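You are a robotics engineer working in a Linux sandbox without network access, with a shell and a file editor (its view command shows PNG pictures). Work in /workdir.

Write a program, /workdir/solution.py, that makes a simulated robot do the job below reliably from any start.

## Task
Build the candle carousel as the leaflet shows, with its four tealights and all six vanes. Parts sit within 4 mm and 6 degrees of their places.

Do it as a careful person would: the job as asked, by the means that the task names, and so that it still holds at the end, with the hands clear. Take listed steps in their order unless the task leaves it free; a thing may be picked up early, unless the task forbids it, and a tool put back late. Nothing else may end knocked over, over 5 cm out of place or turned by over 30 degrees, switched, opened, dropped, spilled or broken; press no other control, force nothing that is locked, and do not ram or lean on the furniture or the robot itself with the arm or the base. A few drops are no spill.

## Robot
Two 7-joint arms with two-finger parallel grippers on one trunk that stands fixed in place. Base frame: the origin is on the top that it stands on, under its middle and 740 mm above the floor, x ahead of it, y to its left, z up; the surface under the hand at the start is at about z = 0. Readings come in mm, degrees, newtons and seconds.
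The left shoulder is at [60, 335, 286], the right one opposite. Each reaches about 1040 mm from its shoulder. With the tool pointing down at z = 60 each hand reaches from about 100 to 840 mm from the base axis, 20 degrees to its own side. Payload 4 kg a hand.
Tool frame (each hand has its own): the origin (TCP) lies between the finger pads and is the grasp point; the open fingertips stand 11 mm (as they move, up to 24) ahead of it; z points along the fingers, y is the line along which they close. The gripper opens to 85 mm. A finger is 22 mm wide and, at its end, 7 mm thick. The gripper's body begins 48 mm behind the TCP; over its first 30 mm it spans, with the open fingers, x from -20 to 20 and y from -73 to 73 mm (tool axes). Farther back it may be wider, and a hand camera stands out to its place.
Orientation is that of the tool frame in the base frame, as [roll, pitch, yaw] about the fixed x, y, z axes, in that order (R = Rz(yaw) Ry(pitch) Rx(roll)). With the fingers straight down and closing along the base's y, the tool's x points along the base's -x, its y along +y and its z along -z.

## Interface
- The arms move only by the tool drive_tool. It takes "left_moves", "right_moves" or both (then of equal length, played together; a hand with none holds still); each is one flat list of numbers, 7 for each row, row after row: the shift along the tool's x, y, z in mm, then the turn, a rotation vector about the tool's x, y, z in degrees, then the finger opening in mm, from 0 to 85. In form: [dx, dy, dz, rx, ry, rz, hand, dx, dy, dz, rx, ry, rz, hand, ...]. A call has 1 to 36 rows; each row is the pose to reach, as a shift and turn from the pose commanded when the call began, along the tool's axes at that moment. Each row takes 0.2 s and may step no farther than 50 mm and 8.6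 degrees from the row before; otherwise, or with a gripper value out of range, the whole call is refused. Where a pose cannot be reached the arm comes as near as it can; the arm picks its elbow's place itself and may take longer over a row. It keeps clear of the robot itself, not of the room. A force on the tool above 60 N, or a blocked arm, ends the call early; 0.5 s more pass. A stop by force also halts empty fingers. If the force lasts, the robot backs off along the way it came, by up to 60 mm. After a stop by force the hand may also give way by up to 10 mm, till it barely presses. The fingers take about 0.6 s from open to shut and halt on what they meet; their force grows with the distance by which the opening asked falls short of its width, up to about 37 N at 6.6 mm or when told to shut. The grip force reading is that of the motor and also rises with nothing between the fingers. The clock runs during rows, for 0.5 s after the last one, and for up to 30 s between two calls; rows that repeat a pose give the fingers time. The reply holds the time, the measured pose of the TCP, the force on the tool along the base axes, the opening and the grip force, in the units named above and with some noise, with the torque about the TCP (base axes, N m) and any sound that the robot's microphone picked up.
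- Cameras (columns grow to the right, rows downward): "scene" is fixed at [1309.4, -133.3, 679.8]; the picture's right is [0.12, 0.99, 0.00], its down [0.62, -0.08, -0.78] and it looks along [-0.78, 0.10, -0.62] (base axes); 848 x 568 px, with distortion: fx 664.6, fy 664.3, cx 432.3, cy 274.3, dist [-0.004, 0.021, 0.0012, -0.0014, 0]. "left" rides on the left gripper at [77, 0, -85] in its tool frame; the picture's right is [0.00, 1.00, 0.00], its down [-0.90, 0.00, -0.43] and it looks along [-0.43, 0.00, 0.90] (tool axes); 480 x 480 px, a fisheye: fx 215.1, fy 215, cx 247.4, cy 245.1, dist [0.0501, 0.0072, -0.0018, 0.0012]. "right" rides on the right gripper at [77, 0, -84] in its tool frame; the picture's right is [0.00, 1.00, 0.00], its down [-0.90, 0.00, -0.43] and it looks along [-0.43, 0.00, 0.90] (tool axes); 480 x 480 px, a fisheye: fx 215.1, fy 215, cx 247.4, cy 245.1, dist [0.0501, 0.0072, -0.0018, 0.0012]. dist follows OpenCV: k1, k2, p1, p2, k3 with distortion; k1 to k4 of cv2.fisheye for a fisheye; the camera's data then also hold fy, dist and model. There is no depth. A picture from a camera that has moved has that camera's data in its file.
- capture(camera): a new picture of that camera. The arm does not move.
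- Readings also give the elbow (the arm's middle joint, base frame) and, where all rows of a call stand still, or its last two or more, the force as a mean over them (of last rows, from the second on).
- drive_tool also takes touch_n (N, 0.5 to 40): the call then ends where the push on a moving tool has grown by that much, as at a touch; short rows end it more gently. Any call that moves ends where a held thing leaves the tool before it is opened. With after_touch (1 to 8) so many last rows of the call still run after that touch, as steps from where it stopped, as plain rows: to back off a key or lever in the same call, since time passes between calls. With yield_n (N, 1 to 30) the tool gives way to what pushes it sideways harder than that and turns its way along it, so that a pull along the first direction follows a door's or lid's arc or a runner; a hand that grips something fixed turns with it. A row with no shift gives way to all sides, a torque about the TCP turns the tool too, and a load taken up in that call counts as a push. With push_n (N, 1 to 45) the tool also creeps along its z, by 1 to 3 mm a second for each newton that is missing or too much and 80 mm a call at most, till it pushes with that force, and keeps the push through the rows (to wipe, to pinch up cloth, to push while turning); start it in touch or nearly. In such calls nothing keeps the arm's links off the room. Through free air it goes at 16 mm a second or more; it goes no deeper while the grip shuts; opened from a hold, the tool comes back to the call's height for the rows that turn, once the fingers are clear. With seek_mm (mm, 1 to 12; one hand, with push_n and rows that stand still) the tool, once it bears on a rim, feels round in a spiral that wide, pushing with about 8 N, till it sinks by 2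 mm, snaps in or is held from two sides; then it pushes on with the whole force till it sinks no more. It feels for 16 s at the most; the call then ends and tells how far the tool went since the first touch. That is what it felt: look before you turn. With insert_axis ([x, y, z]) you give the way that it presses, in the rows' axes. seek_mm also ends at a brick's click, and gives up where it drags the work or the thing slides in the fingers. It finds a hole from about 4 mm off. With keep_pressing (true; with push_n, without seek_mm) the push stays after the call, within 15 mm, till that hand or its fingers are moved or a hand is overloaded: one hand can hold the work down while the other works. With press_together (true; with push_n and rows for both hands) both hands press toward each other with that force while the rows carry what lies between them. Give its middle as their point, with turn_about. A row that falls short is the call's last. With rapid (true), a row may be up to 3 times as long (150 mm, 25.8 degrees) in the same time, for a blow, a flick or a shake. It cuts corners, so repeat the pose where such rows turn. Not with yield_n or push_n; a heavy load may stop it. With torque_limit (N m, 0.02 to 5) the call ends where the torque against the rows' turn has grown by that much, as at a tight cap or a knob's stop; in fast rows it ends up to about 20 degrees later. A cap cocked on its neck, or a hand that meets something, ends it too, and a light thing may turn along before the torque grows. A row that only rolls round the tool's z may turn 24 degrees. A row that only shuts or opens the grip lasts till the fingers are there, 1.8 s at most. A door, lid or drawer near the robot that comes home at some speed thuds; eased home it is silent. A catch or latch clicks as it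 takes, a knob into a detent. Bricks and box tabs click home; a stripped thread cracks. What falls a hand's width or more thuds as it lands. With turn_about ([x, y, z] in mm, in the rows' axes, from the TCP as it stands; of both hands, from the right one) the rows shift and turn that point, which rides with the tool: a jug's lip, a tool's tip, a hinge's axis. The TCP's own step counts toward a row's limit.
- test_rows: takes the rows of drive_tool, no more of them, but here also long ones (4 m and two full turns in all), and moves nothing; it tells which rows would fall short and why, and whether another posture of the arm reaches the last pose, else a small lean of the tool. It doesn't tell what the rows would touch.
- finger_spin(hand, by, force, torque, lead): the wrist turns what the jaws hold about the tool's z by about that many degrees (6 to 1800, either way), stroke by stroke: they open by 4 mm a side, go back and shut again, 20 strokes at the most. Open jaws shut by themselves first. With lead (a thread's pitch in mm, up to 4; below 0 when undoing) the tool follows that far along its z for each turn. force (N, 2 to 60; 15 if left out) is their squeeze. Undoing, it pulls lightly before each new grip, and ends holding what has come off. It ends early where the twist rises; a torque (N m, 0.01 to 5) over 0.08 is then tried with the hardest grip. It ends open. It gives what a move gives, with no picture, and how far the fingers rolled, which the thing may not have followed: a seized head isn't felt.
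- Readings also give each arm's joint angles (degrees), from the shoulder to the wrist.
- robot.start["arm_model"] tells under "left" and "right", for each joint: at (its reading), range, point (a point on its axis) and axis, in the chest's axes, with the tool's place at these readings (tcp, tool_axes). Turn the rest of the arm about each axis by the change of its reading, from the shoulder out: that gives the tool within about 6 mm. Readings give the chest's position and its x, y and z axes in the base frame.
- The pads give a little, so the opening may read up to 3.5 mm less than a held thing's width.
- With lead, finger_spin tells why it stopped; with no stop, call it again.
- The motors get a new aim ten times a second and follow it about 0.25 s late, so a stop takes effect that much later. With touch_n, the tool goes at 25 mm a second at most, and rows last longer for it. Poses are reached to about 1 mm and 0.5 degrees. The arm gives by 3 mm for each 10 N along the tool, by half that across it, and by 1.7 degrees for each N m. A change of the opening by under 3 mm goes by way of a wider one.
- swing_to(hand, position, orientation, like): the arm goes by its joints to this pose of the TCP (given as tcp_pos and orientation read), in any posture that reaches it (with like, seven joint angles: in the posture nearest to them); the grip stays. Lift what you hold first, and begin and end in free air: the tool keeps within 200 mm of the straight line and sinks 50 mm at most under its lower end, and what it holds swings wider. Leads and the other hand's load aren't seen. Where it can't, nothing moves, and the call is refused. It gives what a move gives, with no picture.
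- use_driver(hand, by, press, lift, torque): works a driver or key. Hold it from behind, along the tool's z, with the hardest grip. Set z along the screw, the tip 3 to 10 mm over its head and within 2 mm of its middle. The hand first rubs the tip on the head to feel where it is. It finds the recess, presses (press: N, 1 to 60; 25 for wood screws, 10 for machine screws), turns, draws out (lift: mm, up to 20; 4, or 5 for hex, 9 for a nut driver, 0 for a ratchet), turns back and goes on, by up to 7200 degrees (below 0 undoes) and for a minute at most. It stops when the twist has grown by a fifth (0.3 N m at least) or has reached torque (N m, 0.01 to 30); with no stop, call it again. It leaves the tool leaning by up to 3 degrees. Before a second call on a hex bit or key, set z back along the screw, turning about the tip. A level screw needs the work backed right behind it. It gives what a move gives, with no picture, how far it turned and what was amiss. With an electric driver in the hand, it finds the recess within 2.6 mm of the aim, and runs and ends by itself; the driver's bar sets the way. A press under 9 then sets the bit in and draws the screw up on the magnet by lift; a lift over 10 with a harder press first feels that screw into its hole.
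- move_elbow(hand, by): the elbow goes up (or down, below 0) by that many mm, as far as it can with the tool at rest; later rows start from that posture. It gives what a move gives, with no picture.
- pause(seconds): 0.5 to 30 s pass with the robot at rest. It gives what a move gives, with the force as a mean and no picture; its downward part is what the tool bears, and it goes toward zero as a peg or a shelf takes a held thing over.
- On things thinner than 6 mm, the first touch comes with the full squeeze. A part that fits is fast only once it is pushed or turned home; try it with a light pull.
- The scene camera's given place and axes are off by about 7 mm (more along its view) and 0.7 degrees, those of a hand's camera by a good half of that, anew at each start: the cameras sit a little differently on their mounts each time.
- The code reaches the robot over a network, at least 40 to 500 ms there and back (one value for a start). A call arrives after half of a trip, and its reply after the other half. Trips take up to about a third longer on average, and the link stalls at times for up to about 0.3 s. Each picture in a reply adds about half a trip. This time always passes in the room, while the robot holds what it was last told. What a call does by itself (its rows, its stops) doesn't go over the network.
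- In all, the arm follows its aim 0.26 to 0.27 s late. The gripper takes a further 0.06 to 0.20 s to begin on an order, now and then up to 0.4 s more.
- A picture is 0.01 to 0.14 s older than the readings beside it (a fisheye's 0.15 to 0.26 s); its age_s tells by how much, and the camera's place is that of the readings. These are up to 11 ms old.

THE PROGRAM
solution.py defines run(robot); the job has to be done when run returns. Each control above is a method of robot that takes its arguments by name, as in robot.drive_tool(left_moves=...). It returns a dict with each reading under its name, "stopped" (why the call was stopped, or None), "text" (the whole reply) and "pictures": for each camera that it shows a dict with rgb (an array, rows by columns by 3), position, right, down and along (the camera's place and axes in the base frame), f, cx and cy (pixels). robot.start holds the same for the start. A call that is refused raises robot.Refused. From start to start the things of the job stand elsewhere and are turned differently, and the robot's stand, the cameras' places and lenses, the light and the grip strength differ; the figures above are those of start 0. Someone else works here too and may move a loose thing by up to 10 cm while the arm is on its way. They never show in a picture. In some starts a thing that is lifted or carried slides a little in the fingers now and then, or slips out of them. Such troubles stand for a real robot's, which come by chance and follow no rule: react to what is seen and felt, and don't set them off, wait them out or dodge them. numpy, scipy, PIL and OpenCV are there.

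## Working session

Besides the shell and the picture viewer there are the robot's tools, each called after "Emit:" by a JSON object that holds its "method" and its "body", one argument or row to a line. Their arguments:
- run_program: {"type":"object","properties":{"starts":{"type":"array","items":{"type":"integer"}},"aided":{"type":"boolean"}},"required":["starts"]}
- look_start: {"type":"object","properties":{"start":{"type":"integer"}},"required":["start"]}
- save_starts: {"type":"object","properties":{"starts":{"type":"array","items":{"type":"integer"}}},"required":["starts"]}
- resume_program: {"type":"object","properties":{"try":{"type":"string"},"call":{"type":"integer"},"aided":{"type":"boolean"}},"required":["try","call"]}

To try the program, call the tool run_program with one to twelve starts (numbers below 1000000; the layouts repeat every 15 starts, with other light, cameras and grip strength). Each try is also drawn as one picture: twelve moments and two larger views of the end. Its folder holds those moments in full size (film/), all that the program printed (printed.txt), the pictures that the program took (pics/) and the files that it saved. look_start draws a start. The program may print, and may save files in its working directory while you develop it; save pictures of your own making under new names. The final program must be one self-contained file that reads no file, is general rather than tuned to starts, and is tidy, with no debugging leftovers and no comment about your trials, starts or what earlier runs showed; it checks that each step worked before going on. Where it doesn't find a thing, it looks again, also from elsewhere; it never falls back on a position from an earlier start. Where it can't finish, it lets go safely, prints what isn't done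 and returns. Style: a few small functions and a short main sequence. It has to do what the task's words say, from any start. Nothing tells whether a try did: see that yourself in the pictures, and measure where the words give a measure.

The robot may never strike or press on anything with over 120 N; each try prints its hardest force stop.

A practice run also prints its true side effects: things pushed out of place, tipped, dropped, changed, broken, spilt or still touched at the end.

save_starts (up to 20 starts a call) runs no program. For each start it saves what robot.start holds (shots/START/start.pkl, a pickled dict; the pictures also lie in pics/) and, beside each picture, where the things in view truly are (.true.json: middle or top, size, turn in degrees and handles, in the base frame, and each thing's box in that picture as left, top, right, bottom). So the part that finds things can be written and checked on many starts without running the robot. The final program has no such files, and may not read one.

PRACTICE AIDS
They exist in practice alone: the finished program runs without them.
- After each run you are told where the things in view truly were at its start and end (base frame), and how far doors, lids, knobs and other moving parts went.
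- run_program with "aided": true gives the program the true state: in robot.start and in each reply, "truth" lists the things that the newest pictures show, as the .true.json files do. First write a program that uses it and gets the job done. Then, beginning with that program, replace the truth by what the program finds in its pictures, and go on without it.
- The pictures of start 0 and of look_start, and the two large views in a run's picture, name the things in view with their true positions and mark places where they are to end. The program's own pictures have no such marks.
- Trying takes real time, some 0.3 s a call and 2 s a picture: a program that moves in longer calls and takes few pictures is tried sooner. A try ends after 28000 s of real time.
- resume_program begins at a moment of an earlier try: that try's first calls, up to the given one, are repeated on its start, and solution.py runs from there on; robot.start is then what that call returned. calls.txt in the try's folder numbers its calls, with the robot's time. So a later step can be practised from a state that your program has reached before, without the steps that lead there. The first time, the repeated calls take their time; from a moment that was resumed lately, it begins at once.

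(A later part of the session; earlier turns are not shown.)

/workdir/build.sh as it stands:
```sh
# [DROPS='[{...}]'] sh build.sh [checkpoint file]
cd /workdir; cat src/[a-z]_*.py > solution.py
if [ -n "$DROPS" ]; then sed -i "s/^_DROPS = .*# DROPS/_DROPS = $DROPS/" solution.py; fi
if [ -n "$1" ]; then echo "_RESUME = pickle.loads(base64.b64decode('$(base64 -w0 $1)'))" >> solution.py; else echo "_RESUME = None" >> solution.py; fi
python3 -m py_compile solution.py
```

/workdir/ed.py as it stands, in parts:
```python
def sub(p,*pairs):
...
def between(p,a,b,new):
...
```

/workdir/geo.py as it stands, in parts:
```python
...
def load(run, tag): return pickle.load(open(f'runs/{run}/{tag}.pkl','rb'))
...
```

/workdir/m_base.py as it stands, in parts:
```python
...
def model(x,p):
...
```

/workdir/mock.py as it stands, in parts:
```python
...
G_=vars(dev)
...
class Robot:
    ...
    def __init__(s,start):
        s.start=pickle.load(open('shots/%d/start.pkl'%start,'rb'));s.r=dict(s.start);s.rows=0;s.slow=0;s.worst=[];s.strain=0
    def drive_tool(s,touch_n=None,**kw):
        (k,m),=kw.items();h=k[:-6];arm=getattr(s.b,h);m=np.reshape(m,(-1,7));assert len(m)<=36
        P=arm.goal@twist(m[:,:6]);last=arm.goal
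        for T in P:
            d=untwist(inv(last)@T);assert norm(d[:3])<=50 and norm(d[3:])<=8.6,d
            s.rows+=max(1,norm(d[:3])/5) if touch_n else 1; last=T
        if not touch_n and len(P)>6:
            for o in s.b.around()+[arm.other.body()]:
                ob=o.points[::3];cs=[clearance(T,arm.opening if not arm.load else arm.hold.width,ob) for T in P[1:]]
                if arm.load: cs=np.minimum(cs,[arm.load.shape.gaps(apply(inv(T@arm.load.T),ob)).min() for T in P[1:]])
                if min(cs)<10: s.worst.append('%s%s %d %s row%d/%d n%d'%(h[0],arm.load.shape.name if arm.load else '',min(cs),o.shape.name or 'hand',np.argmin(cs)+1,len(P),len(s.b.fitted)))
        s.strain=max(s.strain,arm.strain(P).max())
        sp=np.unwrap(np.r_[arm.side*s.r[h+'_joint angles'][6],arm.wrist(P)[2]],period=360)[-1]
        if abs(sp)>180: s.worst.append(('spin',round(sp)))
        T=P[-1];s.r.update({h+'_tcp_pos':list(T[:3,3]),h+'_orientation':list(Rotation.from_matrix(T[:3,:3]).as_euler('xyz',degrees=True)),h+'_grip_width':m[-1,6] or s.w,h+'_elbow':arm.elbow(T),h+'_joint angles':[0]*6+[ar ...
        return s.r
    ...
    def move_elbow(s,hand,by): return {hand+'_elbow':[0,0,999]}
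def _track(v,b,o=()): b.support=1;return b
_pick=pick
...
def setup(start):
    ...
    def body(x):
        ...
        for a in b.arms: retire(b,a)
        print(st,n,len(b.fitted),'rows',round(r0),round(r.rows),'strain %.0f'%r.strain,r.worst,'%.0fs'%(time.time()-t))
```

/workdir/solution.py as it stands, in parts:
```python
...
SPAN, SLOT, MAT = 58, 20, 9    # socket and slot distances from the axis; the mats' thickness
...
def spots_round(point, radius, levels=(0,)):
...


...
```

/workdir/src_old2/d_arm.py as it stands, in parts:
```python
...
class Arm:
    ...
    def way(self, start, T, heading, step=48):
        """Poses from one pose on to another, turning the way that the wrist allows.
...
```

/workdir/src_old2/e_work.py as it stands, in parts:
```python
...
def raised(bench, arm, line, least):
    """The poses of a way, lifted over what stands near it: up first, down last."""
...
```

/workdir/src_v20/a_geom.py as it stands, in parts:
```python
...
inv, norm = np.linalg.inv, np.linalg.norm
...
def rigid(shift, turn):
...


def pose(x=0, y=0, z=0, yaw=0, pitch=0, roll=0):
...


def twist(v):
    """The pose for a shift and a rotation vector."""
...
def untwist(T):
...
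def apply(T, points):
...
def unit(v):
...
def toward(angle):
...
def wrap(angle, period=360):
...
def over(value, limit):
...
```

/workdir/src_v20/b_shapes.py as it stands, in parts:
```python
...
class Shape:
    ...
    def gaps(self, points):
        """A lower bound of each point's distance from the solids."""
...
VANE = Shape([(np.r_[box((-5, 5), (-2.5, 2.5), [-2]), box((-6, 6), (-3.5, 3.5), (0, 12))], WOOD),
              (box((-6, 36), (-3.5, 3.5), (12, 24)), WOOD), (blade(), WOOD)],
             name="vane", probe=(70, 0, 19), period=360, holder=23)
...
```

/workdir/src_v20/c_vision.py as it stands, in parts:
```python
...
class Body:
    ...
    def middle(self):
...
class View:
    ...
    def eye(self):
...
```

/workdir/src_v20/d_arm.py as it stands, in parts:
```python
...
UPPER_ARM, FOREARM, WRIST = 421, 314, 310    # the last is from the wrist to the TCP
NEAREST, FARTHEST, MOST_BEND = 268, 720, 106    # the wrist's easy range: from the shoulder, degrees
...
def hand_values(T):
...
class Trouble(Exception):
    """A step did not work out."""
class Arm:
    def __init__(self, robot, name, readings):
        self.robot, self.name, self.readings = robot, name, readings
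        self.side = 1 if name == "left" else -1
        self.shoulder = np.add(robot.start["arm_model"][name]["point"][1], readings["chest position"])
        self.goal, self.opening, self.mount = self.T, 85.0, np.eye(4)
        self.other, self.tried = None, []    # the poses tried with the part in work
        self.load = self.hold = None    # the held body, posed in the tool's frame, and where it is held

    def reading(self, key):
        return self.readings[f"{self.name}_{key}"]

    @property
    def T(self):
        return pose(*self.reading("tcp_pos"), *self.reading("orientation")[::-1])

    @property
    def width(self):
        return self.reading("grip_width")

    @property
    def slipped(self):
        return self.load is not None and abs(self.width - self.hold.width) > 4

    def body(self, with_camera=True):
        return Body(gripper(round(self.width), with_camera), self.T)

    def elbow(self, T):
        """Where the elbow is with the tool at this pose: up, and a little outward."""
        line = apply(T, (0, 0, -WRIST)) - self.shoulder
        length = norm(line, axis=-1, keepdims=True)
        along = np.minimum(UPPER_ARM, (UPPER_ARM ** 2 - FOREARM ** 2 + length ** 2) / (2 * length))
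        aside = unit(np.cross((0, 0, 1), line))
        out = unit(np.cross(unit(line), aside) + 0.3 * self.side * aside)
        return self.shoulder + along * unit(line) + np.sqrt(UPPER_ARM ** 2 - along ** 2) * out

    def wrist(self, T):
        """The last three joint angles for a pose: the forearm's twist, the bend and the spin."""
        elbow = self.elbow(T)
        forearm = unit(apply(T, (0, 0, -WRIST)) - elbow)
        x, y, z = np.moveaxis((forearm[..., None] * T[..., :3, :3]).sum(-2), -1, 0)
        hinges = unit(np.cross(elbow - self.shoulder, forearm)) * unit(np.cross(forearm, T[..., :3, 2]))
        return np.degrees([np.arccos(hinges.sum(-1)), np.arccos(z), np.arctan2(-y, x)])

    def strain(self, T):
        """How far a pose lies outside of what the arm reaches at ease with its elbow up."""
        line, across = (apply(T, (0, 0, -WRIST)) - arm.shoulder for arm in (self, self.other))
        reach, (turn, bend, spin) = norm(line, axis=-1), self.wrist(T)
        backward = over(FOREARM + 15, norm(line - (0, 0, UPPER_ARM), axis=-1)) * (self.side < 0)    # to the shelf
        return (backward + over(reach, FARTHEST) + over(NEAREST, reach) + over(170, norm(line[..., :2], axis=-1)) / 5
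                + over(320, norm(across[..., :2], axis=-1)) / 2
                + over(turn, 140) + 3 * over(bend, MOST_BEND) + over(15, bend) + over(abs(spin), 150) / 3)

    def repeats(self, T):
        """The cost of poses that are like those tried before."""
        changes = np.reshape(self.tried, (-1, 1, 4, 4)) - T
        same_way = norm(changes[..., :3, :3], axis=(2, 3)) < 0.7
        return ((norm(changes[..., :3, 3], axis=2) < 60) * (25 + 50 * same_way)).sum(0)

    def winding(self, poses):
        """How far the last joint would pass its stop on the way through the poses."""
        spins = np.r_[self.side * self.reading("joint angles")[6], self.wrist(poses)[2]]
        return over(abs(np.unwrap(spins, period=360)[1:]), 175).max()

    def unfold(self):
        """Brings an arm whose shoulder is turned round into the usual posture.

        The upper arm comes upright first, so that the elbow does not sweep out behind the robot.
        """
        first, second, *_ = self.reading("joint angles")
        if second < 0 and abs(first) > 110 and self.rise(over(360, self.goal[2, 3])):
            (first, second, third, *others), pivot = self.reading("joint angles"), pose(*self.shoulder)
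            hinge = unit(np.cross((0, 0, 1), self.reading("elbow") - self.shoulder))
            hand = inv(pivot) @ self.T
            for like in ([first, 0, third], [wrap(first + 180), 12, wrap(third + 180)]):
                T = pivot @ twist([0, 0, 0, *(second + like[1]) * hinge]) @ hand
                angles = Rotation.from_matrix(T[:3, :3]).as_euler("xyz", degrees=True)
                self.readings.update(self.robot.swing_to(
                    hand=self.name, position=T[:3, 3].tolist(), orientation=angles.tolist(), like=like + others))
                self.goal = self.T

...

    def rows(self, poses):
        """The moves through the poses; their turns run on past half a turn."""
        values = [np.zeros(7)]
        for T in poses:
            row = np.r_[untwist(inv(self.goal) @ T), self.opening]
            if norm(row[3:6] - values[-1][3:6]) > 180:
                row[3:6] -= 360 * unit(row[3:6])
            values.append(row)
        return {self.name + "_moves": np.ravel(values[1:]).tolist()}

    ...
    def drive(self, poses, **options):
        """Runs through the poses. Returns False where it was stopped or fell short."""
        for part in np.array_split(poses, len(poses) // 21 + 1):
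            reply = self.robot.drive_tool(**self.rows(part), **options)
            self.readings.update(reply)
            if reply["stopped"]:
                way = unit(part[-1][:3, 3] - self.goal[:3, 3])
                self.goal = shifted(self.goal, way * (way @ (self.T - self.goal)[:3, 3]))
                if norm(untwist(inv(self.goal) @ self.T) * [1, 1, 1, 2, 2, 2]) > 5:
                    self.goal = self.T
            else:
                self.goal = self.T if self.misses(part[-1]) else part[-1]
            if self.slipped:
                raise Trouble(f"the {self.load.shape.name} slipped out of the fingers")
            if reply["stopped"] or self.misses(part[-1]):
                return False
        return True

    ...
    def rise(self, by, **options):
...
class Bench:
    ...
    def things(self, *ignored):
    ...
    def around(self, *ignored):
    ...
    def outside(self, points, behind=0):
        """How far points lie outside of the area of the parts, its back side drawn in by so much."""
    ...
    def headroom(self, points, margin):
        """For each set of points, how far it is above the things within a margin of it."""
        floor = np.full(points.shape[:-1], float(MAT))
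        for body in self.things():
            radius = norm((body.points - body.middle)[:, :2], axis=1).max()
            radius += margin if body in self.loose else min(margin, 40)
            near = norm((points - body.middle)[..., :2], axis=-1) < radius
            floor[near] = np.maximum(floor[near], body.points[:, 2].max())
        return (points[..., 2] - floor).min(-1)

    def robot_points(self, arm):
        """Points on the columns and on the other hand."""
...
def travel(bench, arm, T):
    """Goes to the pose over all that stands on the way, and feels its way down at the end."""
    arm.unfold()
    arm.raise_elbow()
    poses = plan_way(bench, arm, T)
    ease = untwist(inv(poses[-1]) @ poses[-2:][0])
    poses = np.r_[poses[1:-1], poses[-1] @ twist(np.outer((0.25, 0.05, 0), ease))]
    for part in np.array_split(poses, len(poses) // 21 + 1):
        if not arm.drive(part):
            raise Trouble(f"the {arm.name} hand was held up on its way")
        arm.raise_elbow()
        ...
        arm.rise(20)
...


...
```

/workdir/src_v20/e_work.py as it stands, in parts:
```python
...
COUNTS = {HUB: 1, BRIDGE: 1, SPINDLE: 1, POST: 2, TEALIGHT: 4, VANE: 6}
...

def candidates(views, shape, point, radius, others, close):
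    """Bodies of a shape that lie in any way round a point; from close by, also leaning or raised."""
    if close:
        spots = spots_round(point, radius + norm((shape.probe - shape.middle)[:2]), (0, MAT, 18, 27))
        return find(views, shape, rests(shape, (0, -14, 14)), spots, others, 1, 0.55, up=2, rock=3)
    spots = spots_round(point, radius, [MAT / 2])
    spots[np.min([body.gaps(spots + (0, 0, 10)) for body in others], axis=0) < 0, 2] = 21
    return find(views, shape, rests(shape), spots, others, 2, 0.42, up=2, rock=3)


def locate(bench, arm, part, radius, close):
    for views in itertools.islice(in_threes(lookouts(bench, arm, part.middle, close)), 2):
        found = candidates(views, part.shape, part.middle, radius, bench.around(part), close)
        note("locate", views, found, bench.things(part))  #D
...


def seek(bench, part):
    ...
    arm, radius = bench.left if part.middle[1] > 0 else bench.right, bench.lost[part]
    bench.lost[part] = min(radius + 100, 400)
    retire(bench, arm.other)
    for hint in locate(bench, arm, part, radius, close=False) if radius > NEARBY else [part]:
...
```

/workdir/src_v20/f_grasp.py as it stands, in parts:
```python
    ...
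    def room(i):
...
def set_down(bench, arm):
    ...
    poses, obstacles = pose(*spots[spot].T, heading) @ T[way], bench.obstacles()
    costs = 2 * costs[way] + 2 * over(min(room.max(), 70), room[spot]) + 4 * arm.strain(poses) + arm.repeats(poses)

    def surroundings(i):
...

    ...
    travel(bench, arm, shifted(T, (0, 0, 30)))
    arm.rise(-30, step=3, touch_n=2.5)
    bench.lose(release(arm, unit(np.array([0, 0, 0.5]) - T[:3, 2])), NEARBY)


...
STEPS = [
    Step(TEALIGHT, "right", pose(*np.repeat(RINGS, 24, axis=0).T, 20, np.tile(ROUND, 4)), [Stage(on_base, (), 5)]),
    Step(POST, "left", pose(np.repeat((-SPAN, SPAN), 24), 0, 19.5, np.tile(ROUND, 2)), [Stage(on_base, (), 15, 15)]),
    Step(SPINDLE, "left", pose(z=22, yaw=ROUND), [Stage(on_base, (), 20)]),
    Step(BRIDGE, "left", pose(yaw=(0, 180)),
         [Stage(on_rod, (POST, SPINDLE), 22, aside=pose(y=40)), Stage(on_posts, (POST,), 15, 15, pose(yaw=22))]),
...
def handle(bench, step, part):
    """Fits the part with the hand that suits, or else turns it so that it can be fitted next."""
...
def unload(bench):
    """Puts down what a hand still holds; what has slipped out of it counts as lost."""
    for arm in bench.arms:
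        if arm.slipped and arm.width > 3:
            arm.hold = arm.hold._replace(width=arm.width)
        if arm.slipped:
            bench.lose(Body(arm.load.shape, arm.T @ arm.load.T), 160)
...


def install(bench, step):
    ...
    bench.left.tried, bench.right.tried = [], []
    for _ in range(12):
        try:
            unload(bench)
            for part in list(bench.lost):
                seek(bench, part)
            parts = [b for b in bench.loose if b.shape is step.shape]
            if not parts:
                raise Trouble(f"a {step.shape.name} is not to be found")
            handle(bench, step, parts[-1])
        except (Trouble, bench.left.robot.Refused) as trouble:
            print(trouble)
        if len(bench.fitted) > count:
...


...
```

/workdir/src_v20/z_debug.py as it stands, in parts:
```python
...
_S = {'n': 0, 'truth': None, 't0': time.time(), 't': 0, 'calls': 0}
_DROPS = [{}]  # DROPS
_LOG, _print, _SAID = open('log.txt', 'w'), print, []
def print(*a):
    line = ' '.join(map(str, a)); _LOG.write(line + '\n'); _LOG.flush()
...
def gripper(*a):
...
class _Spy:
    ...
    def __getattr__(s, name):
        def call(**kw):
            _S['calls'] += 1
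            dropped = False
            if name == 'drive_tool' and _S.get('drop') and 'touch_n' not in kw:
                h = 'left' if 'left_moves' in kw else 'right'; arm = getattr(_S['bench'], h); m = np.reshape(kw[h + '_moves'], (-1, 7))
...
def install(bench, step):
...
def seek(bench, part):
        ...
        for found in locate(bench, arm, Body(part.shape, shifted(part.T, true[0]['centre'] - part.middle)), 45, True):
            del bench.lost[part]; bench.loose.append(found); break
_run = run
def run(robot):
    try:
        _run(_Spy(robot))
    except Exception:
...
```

View /workdir/v/racks.png

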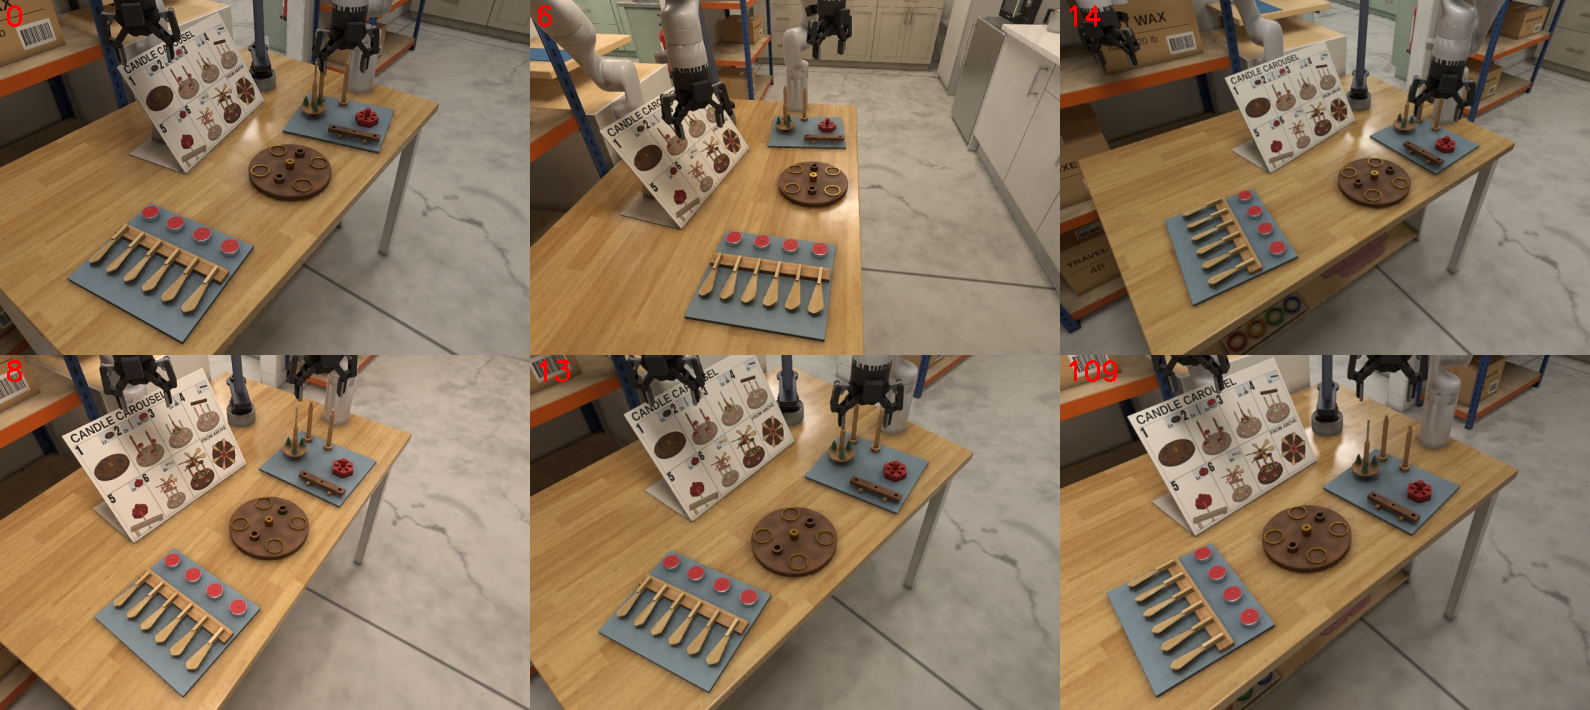

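```bash
cd /workdir; cat > e1.py <<'EOF'
from ed import *
sub('d_arm.py',
('''        self.shoulder = np.add(robot.start["arm_model"][name]["point"][1], readings["chest position"])
''','''        model, chest = robot.start["arm_model"][name], readings["chest position"]
        self.model, self.pivots = model, np.add(model["point"], chest)
        self.shoulder = self.pivots[1]
        self.model_tool = rigid(np.add(model["tcp"], chest), Rotation.from_matrix(model["tool_axes"]).inv())
'''),
('''    @property
    def width(self):''','''    @property
    def angles(self):
        return np.array(self.reading("joint angles"))

    @property
    def width(self):'''))
between('d_arm.py','    def elbow(self, T):','    def wrist(self, T):','''    def chain(self, angles):
        """The tool's pose at some joint angles, and the joints' places and axes."""
        turns = twist(np.c_[self.pivots, (angles - self.model["at"])[:, None] * self.model["axis"]])
        links = np.array(list(itertools.accumulate(turns @ pose(*-self.pivots.T), np.matmul)))
        places, ahead = apply(links, np.stack([self.pivots, self.pivots + self.model["axis"]], 1)).swapaxes(0, 1)
        return links[-1] @ self.model_tool, places, ahead - places

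    def elbow(self, T):
        """Where the elbow is at its highest with the tool at this pose."""
        line = apply(T, (0, 0, -WRIST)) - self.shoulder
        length = norm(line, axis=-1, keepdims=True)
        along = np.minimum(UPPER_ARM, (UPPER_ARM ** 2 - FOREARM ** 2 + length ** 2) / (2 * length))
        up = unit(np.cross(line, np.cross((0, 0, 1), line)))
        return self.shoulder + along * unit(line) + np.sqrt(UPPER_ARM ** 2 - along ** 2) * up

    def astern(self, elbow):
        """How far the right elbow is out toward the rack that stands behind and beside it."""
        return over(((elbow - self.shoulder) @ np.c_[toward(180), toward(-115)]).max(-1), 0) * (self.side < 0)

''')
between('d_arm.py','        backward = over(FOREARM','    def repeats','''        return (self.astern(self.elbow(T)) + over(reach, FARTHEST) + over(NEAREST, reach)
                + over(170, norm(line[..., :2], axis=-1)) / 5 + over(320, norm(across[..., :2], axis=-1)) / 2
                + over(turn, 140) + 3 * over(bend, MOST_BEND) + over(25, bend) + over(abs(spin), 150) / 3)

''')
between('d_arm.py','    def unfold(self):','    def rows(self','''    def swing(self, angles):
        T = self.chain(angles)[0]
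        self.readings.update(self.robot.swing_to(
            hand=self.name, position=T[:3, 3].tolist(), like=angles.tolist(),
            orientation=Rotation.from_matrix(T[:3, :3]).as_euler("xyz", degrees=True).tolist()))
        self.goal = self.T

    def untangle(self):
        """Brings a shoulder that is turned round, or a wrist that is bent backward, into the usual posture.

        The joint is straightened, its neighbours take half a turn, and it is bent the other way.
        """
        for joint, bend in ((1, 12), (5, 60)):
            if self.angles[joint] < 0 and (joint == 5 or abs(self.angles[0]) > 110):
                self.rise(over(360, self.goal[2, 3]))
                angles = self.angles
                with contextlib.suppress(self.robot.Refused):
                    for turn, angles[joint] in ((0, -3), (180, 3), (0, bend)):
                        angles[[joint - 1, joint + 1]] = wrap(angles[[joint - 1, joint + 1]] + turn).clip(-172, 172)
                        self.swing(angles)

    def raise_elbow(self):
        elbow, best = np.array(self.reading("elbow")), self.elbow(self.T)
        if norm(elbow - best) > 45 or self.astern(elbow) > self.astern(best) + 5:
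            self.readings.update(self.robot.move_elbow(hand=self.name, by=400))

    def stride(self, poses):
        """Through how many poses the arm gets before its elbow strays; it moves its joints the least."""
        angles = self.angles
        for count, T in enumerate(poses[:20]):
            for _ in range(3):
                tool, places, axes = self.chain(angles)
                effects = np.c_[np.radians(np.cross(axes, tool[:3, 3] - places)), axes]
                error = np.r_[(T - tool)[:3, 3], untwist(T @ inv(tool))[3:]]
                angles = angles + np.linalg.lstsq(effects.T, error, rcond=1e-3)[0]
            best = self.elbow(T)
            if norm(places[3] - best) > 100 or self.astern(places[3]) > self.astern(best) + 10 or angles[5] < 10:
                return max(count, 1)
        return 20

''')
sub('d_arm.py',
('''self.side * self.reading("joint angles")[6]''','''self.side * self.angles[6]'''),
('''    arm.unfold()
''','''    arm.untangle()
'''),
('''    for part in np.array_split(poses, len(poses) // 21 + 1):
        if not arm.drive(part):
            raise Trouble(f"the {arm.name} hand was held up on its way")
''','''    while len(poses):
        part, poses = np.split(poses, [arm.stride(poses)])
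        if not arm.drive(part):
            raise Trouble(f"the {arm.name} hand was held up on its way")
'''))
EOF
python3 e1.py; sh build.sh; cat dev.py | head -20; python3 - <<'EOF'
import re
s=open('/workdir/mock.py').read()
i=s.index('        s.strain=max'); j=s.index('def _track')
s=s[:i]+'''        s.strain=max(s.strain,arm.strain(P).max()); s.calls+=1
        q=arm.angles
        for T in P:
            q=s.ik(arm,q,T); e=arm.chain(q)[1][3]
            if s.calls>3: s.ext=np.maximum(s.ext,[arm.astern(e),-q[5],norm(e-arm.elbow(T)),abs(q[4]),abs(q[0])])
        F=arm.chain(q)[0]; bad=norm(untwist(inv(F)@T))>8
        if bad: s.worst.append(('short',h,q.round().tolist()))
        s.put(arm,q,F if bad else T); s.r.update({h+'_grip_width':m[-1,6] or s.w,'stopped':None})
        return s.r
    def put(s,arm,q,T):
        h=arm.name; s.r.update({h+'_tcp_pos':list(T[:3,3]),h+'_orientation':list(Rotation.from_matrix(T[:3,:3]).as_euler('xyz',degrees=True)),h+'_elbow':arm.chain(q)[1][3],h+'_joint angles':list(q)})
    def ik(s,arm,q,T,it=3):
        for _ in range(it):
            F,P,A=arm.chain(q); J=np.c_[np.cross(A,F[:3,3]-P)/1000,A].T; e=np.r_[(T-F)[:3,3]/1000,np.radians(untwist(T@inv(F))[3:])]
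            q=np.clip(q+np.degrees(J.T@np.linalg.solve(J@J.T+1e-5*np.eye(6),e)),*np.transpose(arm.model['range']))
        return q
    def test_rows(s,**kw):
        (k,m),=kw.items();arm=getattr(s.b,k[:-6]);q=arm.angles;last=arm.goal
        for T in arm.goal@twist(np.reshape(m,(-1,7))[:,:6]):
            d=untwist(inv(last)@T);n=int(norm(d[:3])/50)+1
            for t in range(1,n+1): q=s.ik(arm,q,last@twist(d*t/n))
            last=T
            if norm(untwist(inv(arm.chain(q)[0])@T))>4: s.refused+=1; return {'text':'fall short'}
        return {'text':''}
    def swing_to(s,hand,like,position,orientation):
        arm=getattr(s.b,hand); s.put(arm,np.array(like),arm.chain(np.array(like))[0]); s.swings+=1; return s.r
    def move_elbow(s,hand,by):
        arm=getattr(s.b,hand);q=arm.angles;T=arm.T;s.elbows+=1
        for _ in range(90):
            F,P,A=arm.chain(q); n=np.linalg.svd(np.c_[np.cross(A,F[:3,3]-P)/1000,A].T)[2][-1]
            c=[s.ik(arm,q+d*n,T,1) for d in (3,-3)]; z=[arm.chain(x)[1][3,2] for x in c]
            if max(z)<=P[3,2]+.01: break
            q=c[np.argmax(z)]
        s.put(arm,q,T); s.off=max(s.off,norm(arm.chain(q)[1][3]-arm.elbow(T))); return s.r
'''+s[j:]
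s=s.replace("s.strain=0\n","s.strain=0;s.calls=s.elbows=s.swings=s.refused=s.off=0;s.ext=np.full(5,-999.)\n")
s=s.replace("'strain %.0f'%r.strain,","'strain %.0f calls %d elbows %d off %d swings %d refused %d astern,-j6,stray,j5,j1 %s'%(r.strain,r.calls,r.elbows,r.off,r.swings,r.refused,r.ext.round()),")
open('/workdir/mock.py','w').write(s)
EOF
export OMP_NUM_THREADS=1 OPENBLAS_NUM_THREADS=1; (python3 mock.py 0 8 14 > m1.txt 2>&1 &  python3 mock.py 6 13 108 > m2.txt 2>&1; wait); cut -c1-300 m1.txt m2.txt
```

```text
# loads the program's pieces for offline work
import glob,pickle,cv2,numpy as np
for f in sorted(glob.glob('/workdir/src/[a-y]_*.py')): exec(compile(open(f).read(),f,'exec'))
from mont import mont
np.set_printoptions(suppress=True,precision=2,linewidth=160)
def ppose(T): return '(%.2f %.2f %.2f | %.1f %.1f %.1f)'%(*T[:3,3],*Rotation.from_matrix(T[:3,:3]).as_euler('ZYX',degrees=True))
def overlay(view,bodies,others=(),sc=4,pad=10,size=None):
    pts=[]
    for b in bodies:
        i,uv,n=view.samples(b.shape,b.T,[o for o in [*bodies,*others] if o is not b])
        if len(i):
            m,q=view.edges(b.shape,i,uv,n,1.2);pts+=list(zip(uv,np.minimum(1,2*q)*(abs(m)<.9)))
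    uv=np.array([p for p,_ in pts]) if pts else np.array([[0,0],[479,479]])
    x0,y0=np.maximum(uv.min(0)-pad,0).astype(int);x1,y1=np.minimum(uv.max(0)+pad,480).astype(int)
    if size: sc=size/max(x1-x0,y1-y0)
    im=cv2.resize(view.rgb[y0:y1,x0:x1,::-1].clip(0,255).astype(np.uint8),None,fx=sc,fy=sc,interpolation=cv2.INTER_CUBIC)
    im=(255*(im/255.)**0.8).astype(np.uint8)
    for (u,v),q in pts: cv2.circle(im,(int(round((u-x0+.5)*sc-.5)),int(round((v-y0+.5)*sc-.5))),1,(0,255,0) if q>.5 else (255,0,255),-1)
    return im

0 15 15 rows 330 1889 strain 5 calls 261 elbows 30 off 11 swings 0 refused 0 astern,-j6,stray,j5,j1 [  0. -22.  99.  56.  82.] ['rvane 4 hand row6/20 n14', 'rvane 3 hand row6/20 n14'] 44s
8 15 15 rows 325 1859 strain 10 calls 261 elbows 30 off 16 swings 6 refused 0 astern,-j6,stray,j5,j1 [  0. -27.  99.  43. 171.] [] 37s
14 15 15 rows 357 1930 strain 55 calls 261 elbows 31 off 11 swings 0 refused 0 astern,-j6,stray,j5,j1 [  0. -23.  99.  56.  72.] [] 42s
6 15 15 rows 325 1822 strain 7 calls 254 elbows 26 off 12 swings 0 refused 0 astern,-j6,stray,j5,j1 [  0. -25.  97.  60.  81.] [] 41s
13 15 15 rows 332 1878 strain 18 calls 264 elbows 28 off 18 swings 6 refused 0 astern,-j6,stray,j5,j1 [  7. -23. 100.  53. 175.] ['rvane 9 hand row10/20 n14'] 38s
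108 15 15 rows 353 1909 strain 10 calls 258 elbows 28 off 11 swings 0 refused 0 astern,-j6,stray,j5,j1 [  0. -26.  98.  42.  81.] [] 39s
```

```bash
cd /workdir; cat > t.py <<'EOF'
from mock import *
r,b=setup(0)
for step in STEPS:
    for _ in range(COUNTS[step.shape]-(step.shape is VANE)): dev.install(b,step)
pw=plan_way
def pw2(bench,arm,T):
    P=pw(bench,arm,T)
    if arm.load:
        ob=arm.other.body().points; print('other',hand_values(arm.other.T).round(),'base',bench.base.middle.round())
        tree=cKDTree(bench.robot_points(arm)); out=np.vstack([arm.body().shape.outline,apply(arm.load.T,arm.load.shape.outline)])
        for T in P[::2]: print(hand_values(T).round(),round(arm.load.shape.gaps(apply(inv(T@arm.load.T),ob)).min()),round(cKDTree(ob).query(apply(T@arm.load.T,VANE.points))[0].min()),round(tree.query(apply(T,out[::3]))[0].min()),round(float(arm.strain(T))))
    return P
G_['plan_way']=pw2
dev.install(b,STEPS[-1]); print(r.worst, len(VANE.outline),len(gripper(7).outline),len(gripper(85).points))
EOF
OMP_NUM_THREADS=1 python3 t.py
```

```text
other [408. 135. 271. -55. -25.  -0.] base [489.  20.  21.]
[ 661. -364.   81.  -36.  -12.   -0.] 465 564 431 0
[ 659. -344.   81.  -40.   -2.   -2.] 493 543 436 0
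[ 657. -323.   86.  -44.    7.   -4.] 499 522 425 0
[ 654. -303.   96.  -49.   17.   -6.] 482 495 416 0
[ 633. -260.   96.  -63.   17.   -6.] 443 451 373 0
[ 611. -218.   96.  -77.   17.   -6.] 377 410 335 0
[ 590. -176.  121.  -91.   17.   -6.] 285 359 293 0
[ 577. -150.  149.  -98.   16.   -6.] 229 323 265 0
[ 571. -141.  205.  -99.   14.   -6.] 221 294 241 0
[ 565. -133.  262. -100.   12.   -6.] 210 274 229 0
[ 537.  -90.  264. -104.    3.   -4.] 172 228 165 0
[ 508.  -47.  277. -107.   -6.   -2.] 130 181 111 0
[ 480.   -4.  277. -111.  -15.   -0.] 102 134 67 0
['rvane 4 hand row6/20 n14', 'rvane 3 hand row6/20 n14'] 41 163 4240
```

```bash
cd /workdir; tail -3 mem.txt; cat mem.sh; free -m | head -2; cat > e1.py <<'EOF'
from ed import *
sub('d_arm.py',
('''        for body in self.things():
            radius = norm(''','''        for body in self.things() + self.holders:
            radius = norm('''))
sub('e_work.py',
('''def candidates(views, shape, point, radius, others, close):
    """Bodies of a shape that lie in any way round a point; from close by, also leaning or raised."""
    if close:''','''def candidates(bench, views, part, radius, close):
    """Bodies like a part that lie in any way round it; from close by, also leaning or raised."""
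    shape, point, others = part.shape, part.middle, bench.around(part)
    if close:'''),
('''    spots = spots_round(point, radius, [MAT / 2])
''','''    spots = spots_round(point, radius, [MAT / 2])
    spots = spots[bench.outside(spots) < 150]
'''),
('''candidates(views, part.shape, part.middle, radius, bench.around(part), close)''','''candidates(bench, views, part, radius, close)'''),
('''    bench.lost[part] = min(radius + 100, 400)
''','''    bench.lost[part] += 100
'''),
('''            bench.loose.append(found)
            return
''','''            bench.loose.append(found)
            return
    if radius > 300:
        del bench.lost[part]
'''))
sub('f_grasp.py',
('''        if arm.slipped and arm.width > 3:
            arm.hold = arm.hold._replace(width=arm.width)
''','''        if arm.slipped and arm.width > 3:    # it has slid down to where it is of another width
            arm.hold, arm.load.T = arm.hold._replace(width=arm.width), pose(z=25) @ arm.load.T
'''),
('''    arm.rise(-30, step=3, touch_n=2.5)
''','''    arm.rise(-60, step=3, touch_n=2.5)
'''),
('''    costs = 2 * costs[way] + 2 * over(min(room.max(), 70), room[spot]) + 4 * arm.strain(poses) + arm.repeats(poses)
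''','''    costs = (2 * costs[way] + 2 * over(min(room.max(), 70), room[spot]) + 4 * arm.strain(poses)
             + arm.repeats(poses) + 0.1 * norm(spots[spot] - arm.T[:3, 3], axis=1))
'''),
('''    for _ in range(12):
        try:
            unload(bench)
            for part in list(bench.lost):
                seek(bench, part)
            parts = [b for b in bench.loose if b.shape is step.shape]
            if not parts:
                raise Trouble(f"a {step.shape.name} is not to be found")
            handle(bench, step, parts[-1])
''','''    for _ in range(12):
        try:
            unload(bench)
            for part in list(bench.lost):
                seek(bench, part)
            parts = [b for b in bench.loose if b.shape is step.shape]
            if parts:
                handle(bench, step, parts[-1])
            else:
                print(f"a {step.shape.name} is not to be found")
'''))
sub('z_debug.py',
('''            _S['calls'] += 1
''','''            _S['calls'] += 1
            if time.time() - _S['t0'] > _CAP: raise RuntimeError('CAP')
'''),
('''_DROPS = [{}]  # DROPS
''','''_DROPS = [{}]  # DROPS
_CAP = 4500  # CAP
'''))
EOF
python3 e1.py; sed -i 's|^if \[ -n "\$1" \]|if [ -n "$CAP" ]; then sed -i "s/^_CAP = .*# CAP/_CAP = $CAP/" solution.py; fi\n&|' build.sh; grep -n "candidates(" *.py | grep -v "^e1\|^solution" | cut -c1-200
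export OMP_NUM_THREADS=1 OPENBLAS_NUM_THREADS=1; (python3 mock.py 1 2 3 4 5 > m1.txt 2>&1 &  python3 mock.py 7 9 10 11 12 > m2.txt 2>&1; wait); cut -c1-250 m1.txt m2.txt | sed 's/astern,-j6,stray,j5,j1//'
```

```text
20:13:15 292 19/00:02:29 3/00:00:00 
20:15:15 534 157/00:00:34 155/00:00:34 19/00:02:29 
20:17:16 410 130/00:00:13 19/00:02:30 
while true; do date +%T | tr '\n' ' '; free -m | awk 'NR==2{printf "%s ",$3}'; ps -eo rss,time,args --sort=-rss | awk '/python/ && NR<8{printf "%d/%s ",$1/1024,$2}'; echo; sleep 120; done
               total        used        free      shared  buff/cache   available
Mem:            3984         319        3525          13         373        3665
t7.py:10:    fs=candidates(views,sh,c+([10,-10,0] if close else [40,-40,0]),35 if close else int(os.environ.get('R',160)),others,close)
1 15 15 rows 322 1803 strain 4 calls 257 elbows 27 off 8 swings 0 refused 0  [  0. -23.  98.  54.  81.] [] 42s
2 15 15 rows 328 1861 strain 10 calls 260 elbows 27 off 17 swings 6 refused 0  [  6. -25.  99.  55. 165.] [] 36s
3 15 15 rows 324 1803 strain 7 calls 253 elbows 26 off 9 swings 0 refused 0  [  0. -27.  99.  44.  82.] [] 36s
4 15 15 rows 318 1848 strain 2 calls 259 elbows 29 off 10 swings 0 refused 0  [  0. -27. 100.  55.  83.] [] 36s
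5 15 15 rows 319 1828 strain 7 calls 258 elbows 24 off 7 swings 0 refused 0  [  0. -25. 100.  52.  82.] [] 38s
7 15 15 rows 317 1866 strain 4 calls 259 elbows 25 off 12 swings 0 refused 0  [  0. -25. 100.  56.  82.] [] 38s
9 15 15 rows 333 1915 strain 6 calls 263 elbows 32 off 11 swings 0 refused 0  [  0. -23. 100.  53.  77.] [] 38s
10 15 15 rows 334 1873 strain 7 calls 262 elbows 30 off 10 swings 0 refused 0  [  0. -23. 100.  50.  82.] [] 36s
11 15 15 rows 316 1810 strain 9 calls 255 elbows 27 off 10 swings 0 refused 0  [  0. -28.  98.  55.  82.] [] 36s
12 15 15 rows 319 1855 strain 5 calls 259 elbows 30 off 8 swings 0 refused 0  [  0. -26.  99.  47.  83.] [] 37s
```

```bash
cd /workdir; sed -i 's/^_DROPS = .*# DROPS/_DROPS = [{}]  # DROPS/' src/z_debug.py; sh build.sh; grep -n "^_DROPS\|^_CAP\|^_RESUME" solution.py | cut -c1-100; grep -n "def untangle\|def stride\|bench.outside(spots) < 150" solution.py; ps aux | grep -c "mock.py"
```

```text
1593:_DROPS = [{}]  # DROPS
1594:_CAP = 4500  # CAP
1689:_DROPS = _DROPS[_RNG.integers(len(_DROPS))]
1719:_RESUME = None
668:    def untangle(self):
687:    def stride(self, poses):
1095:    spots = spots[bench.outside(spots) < 150]
0
```

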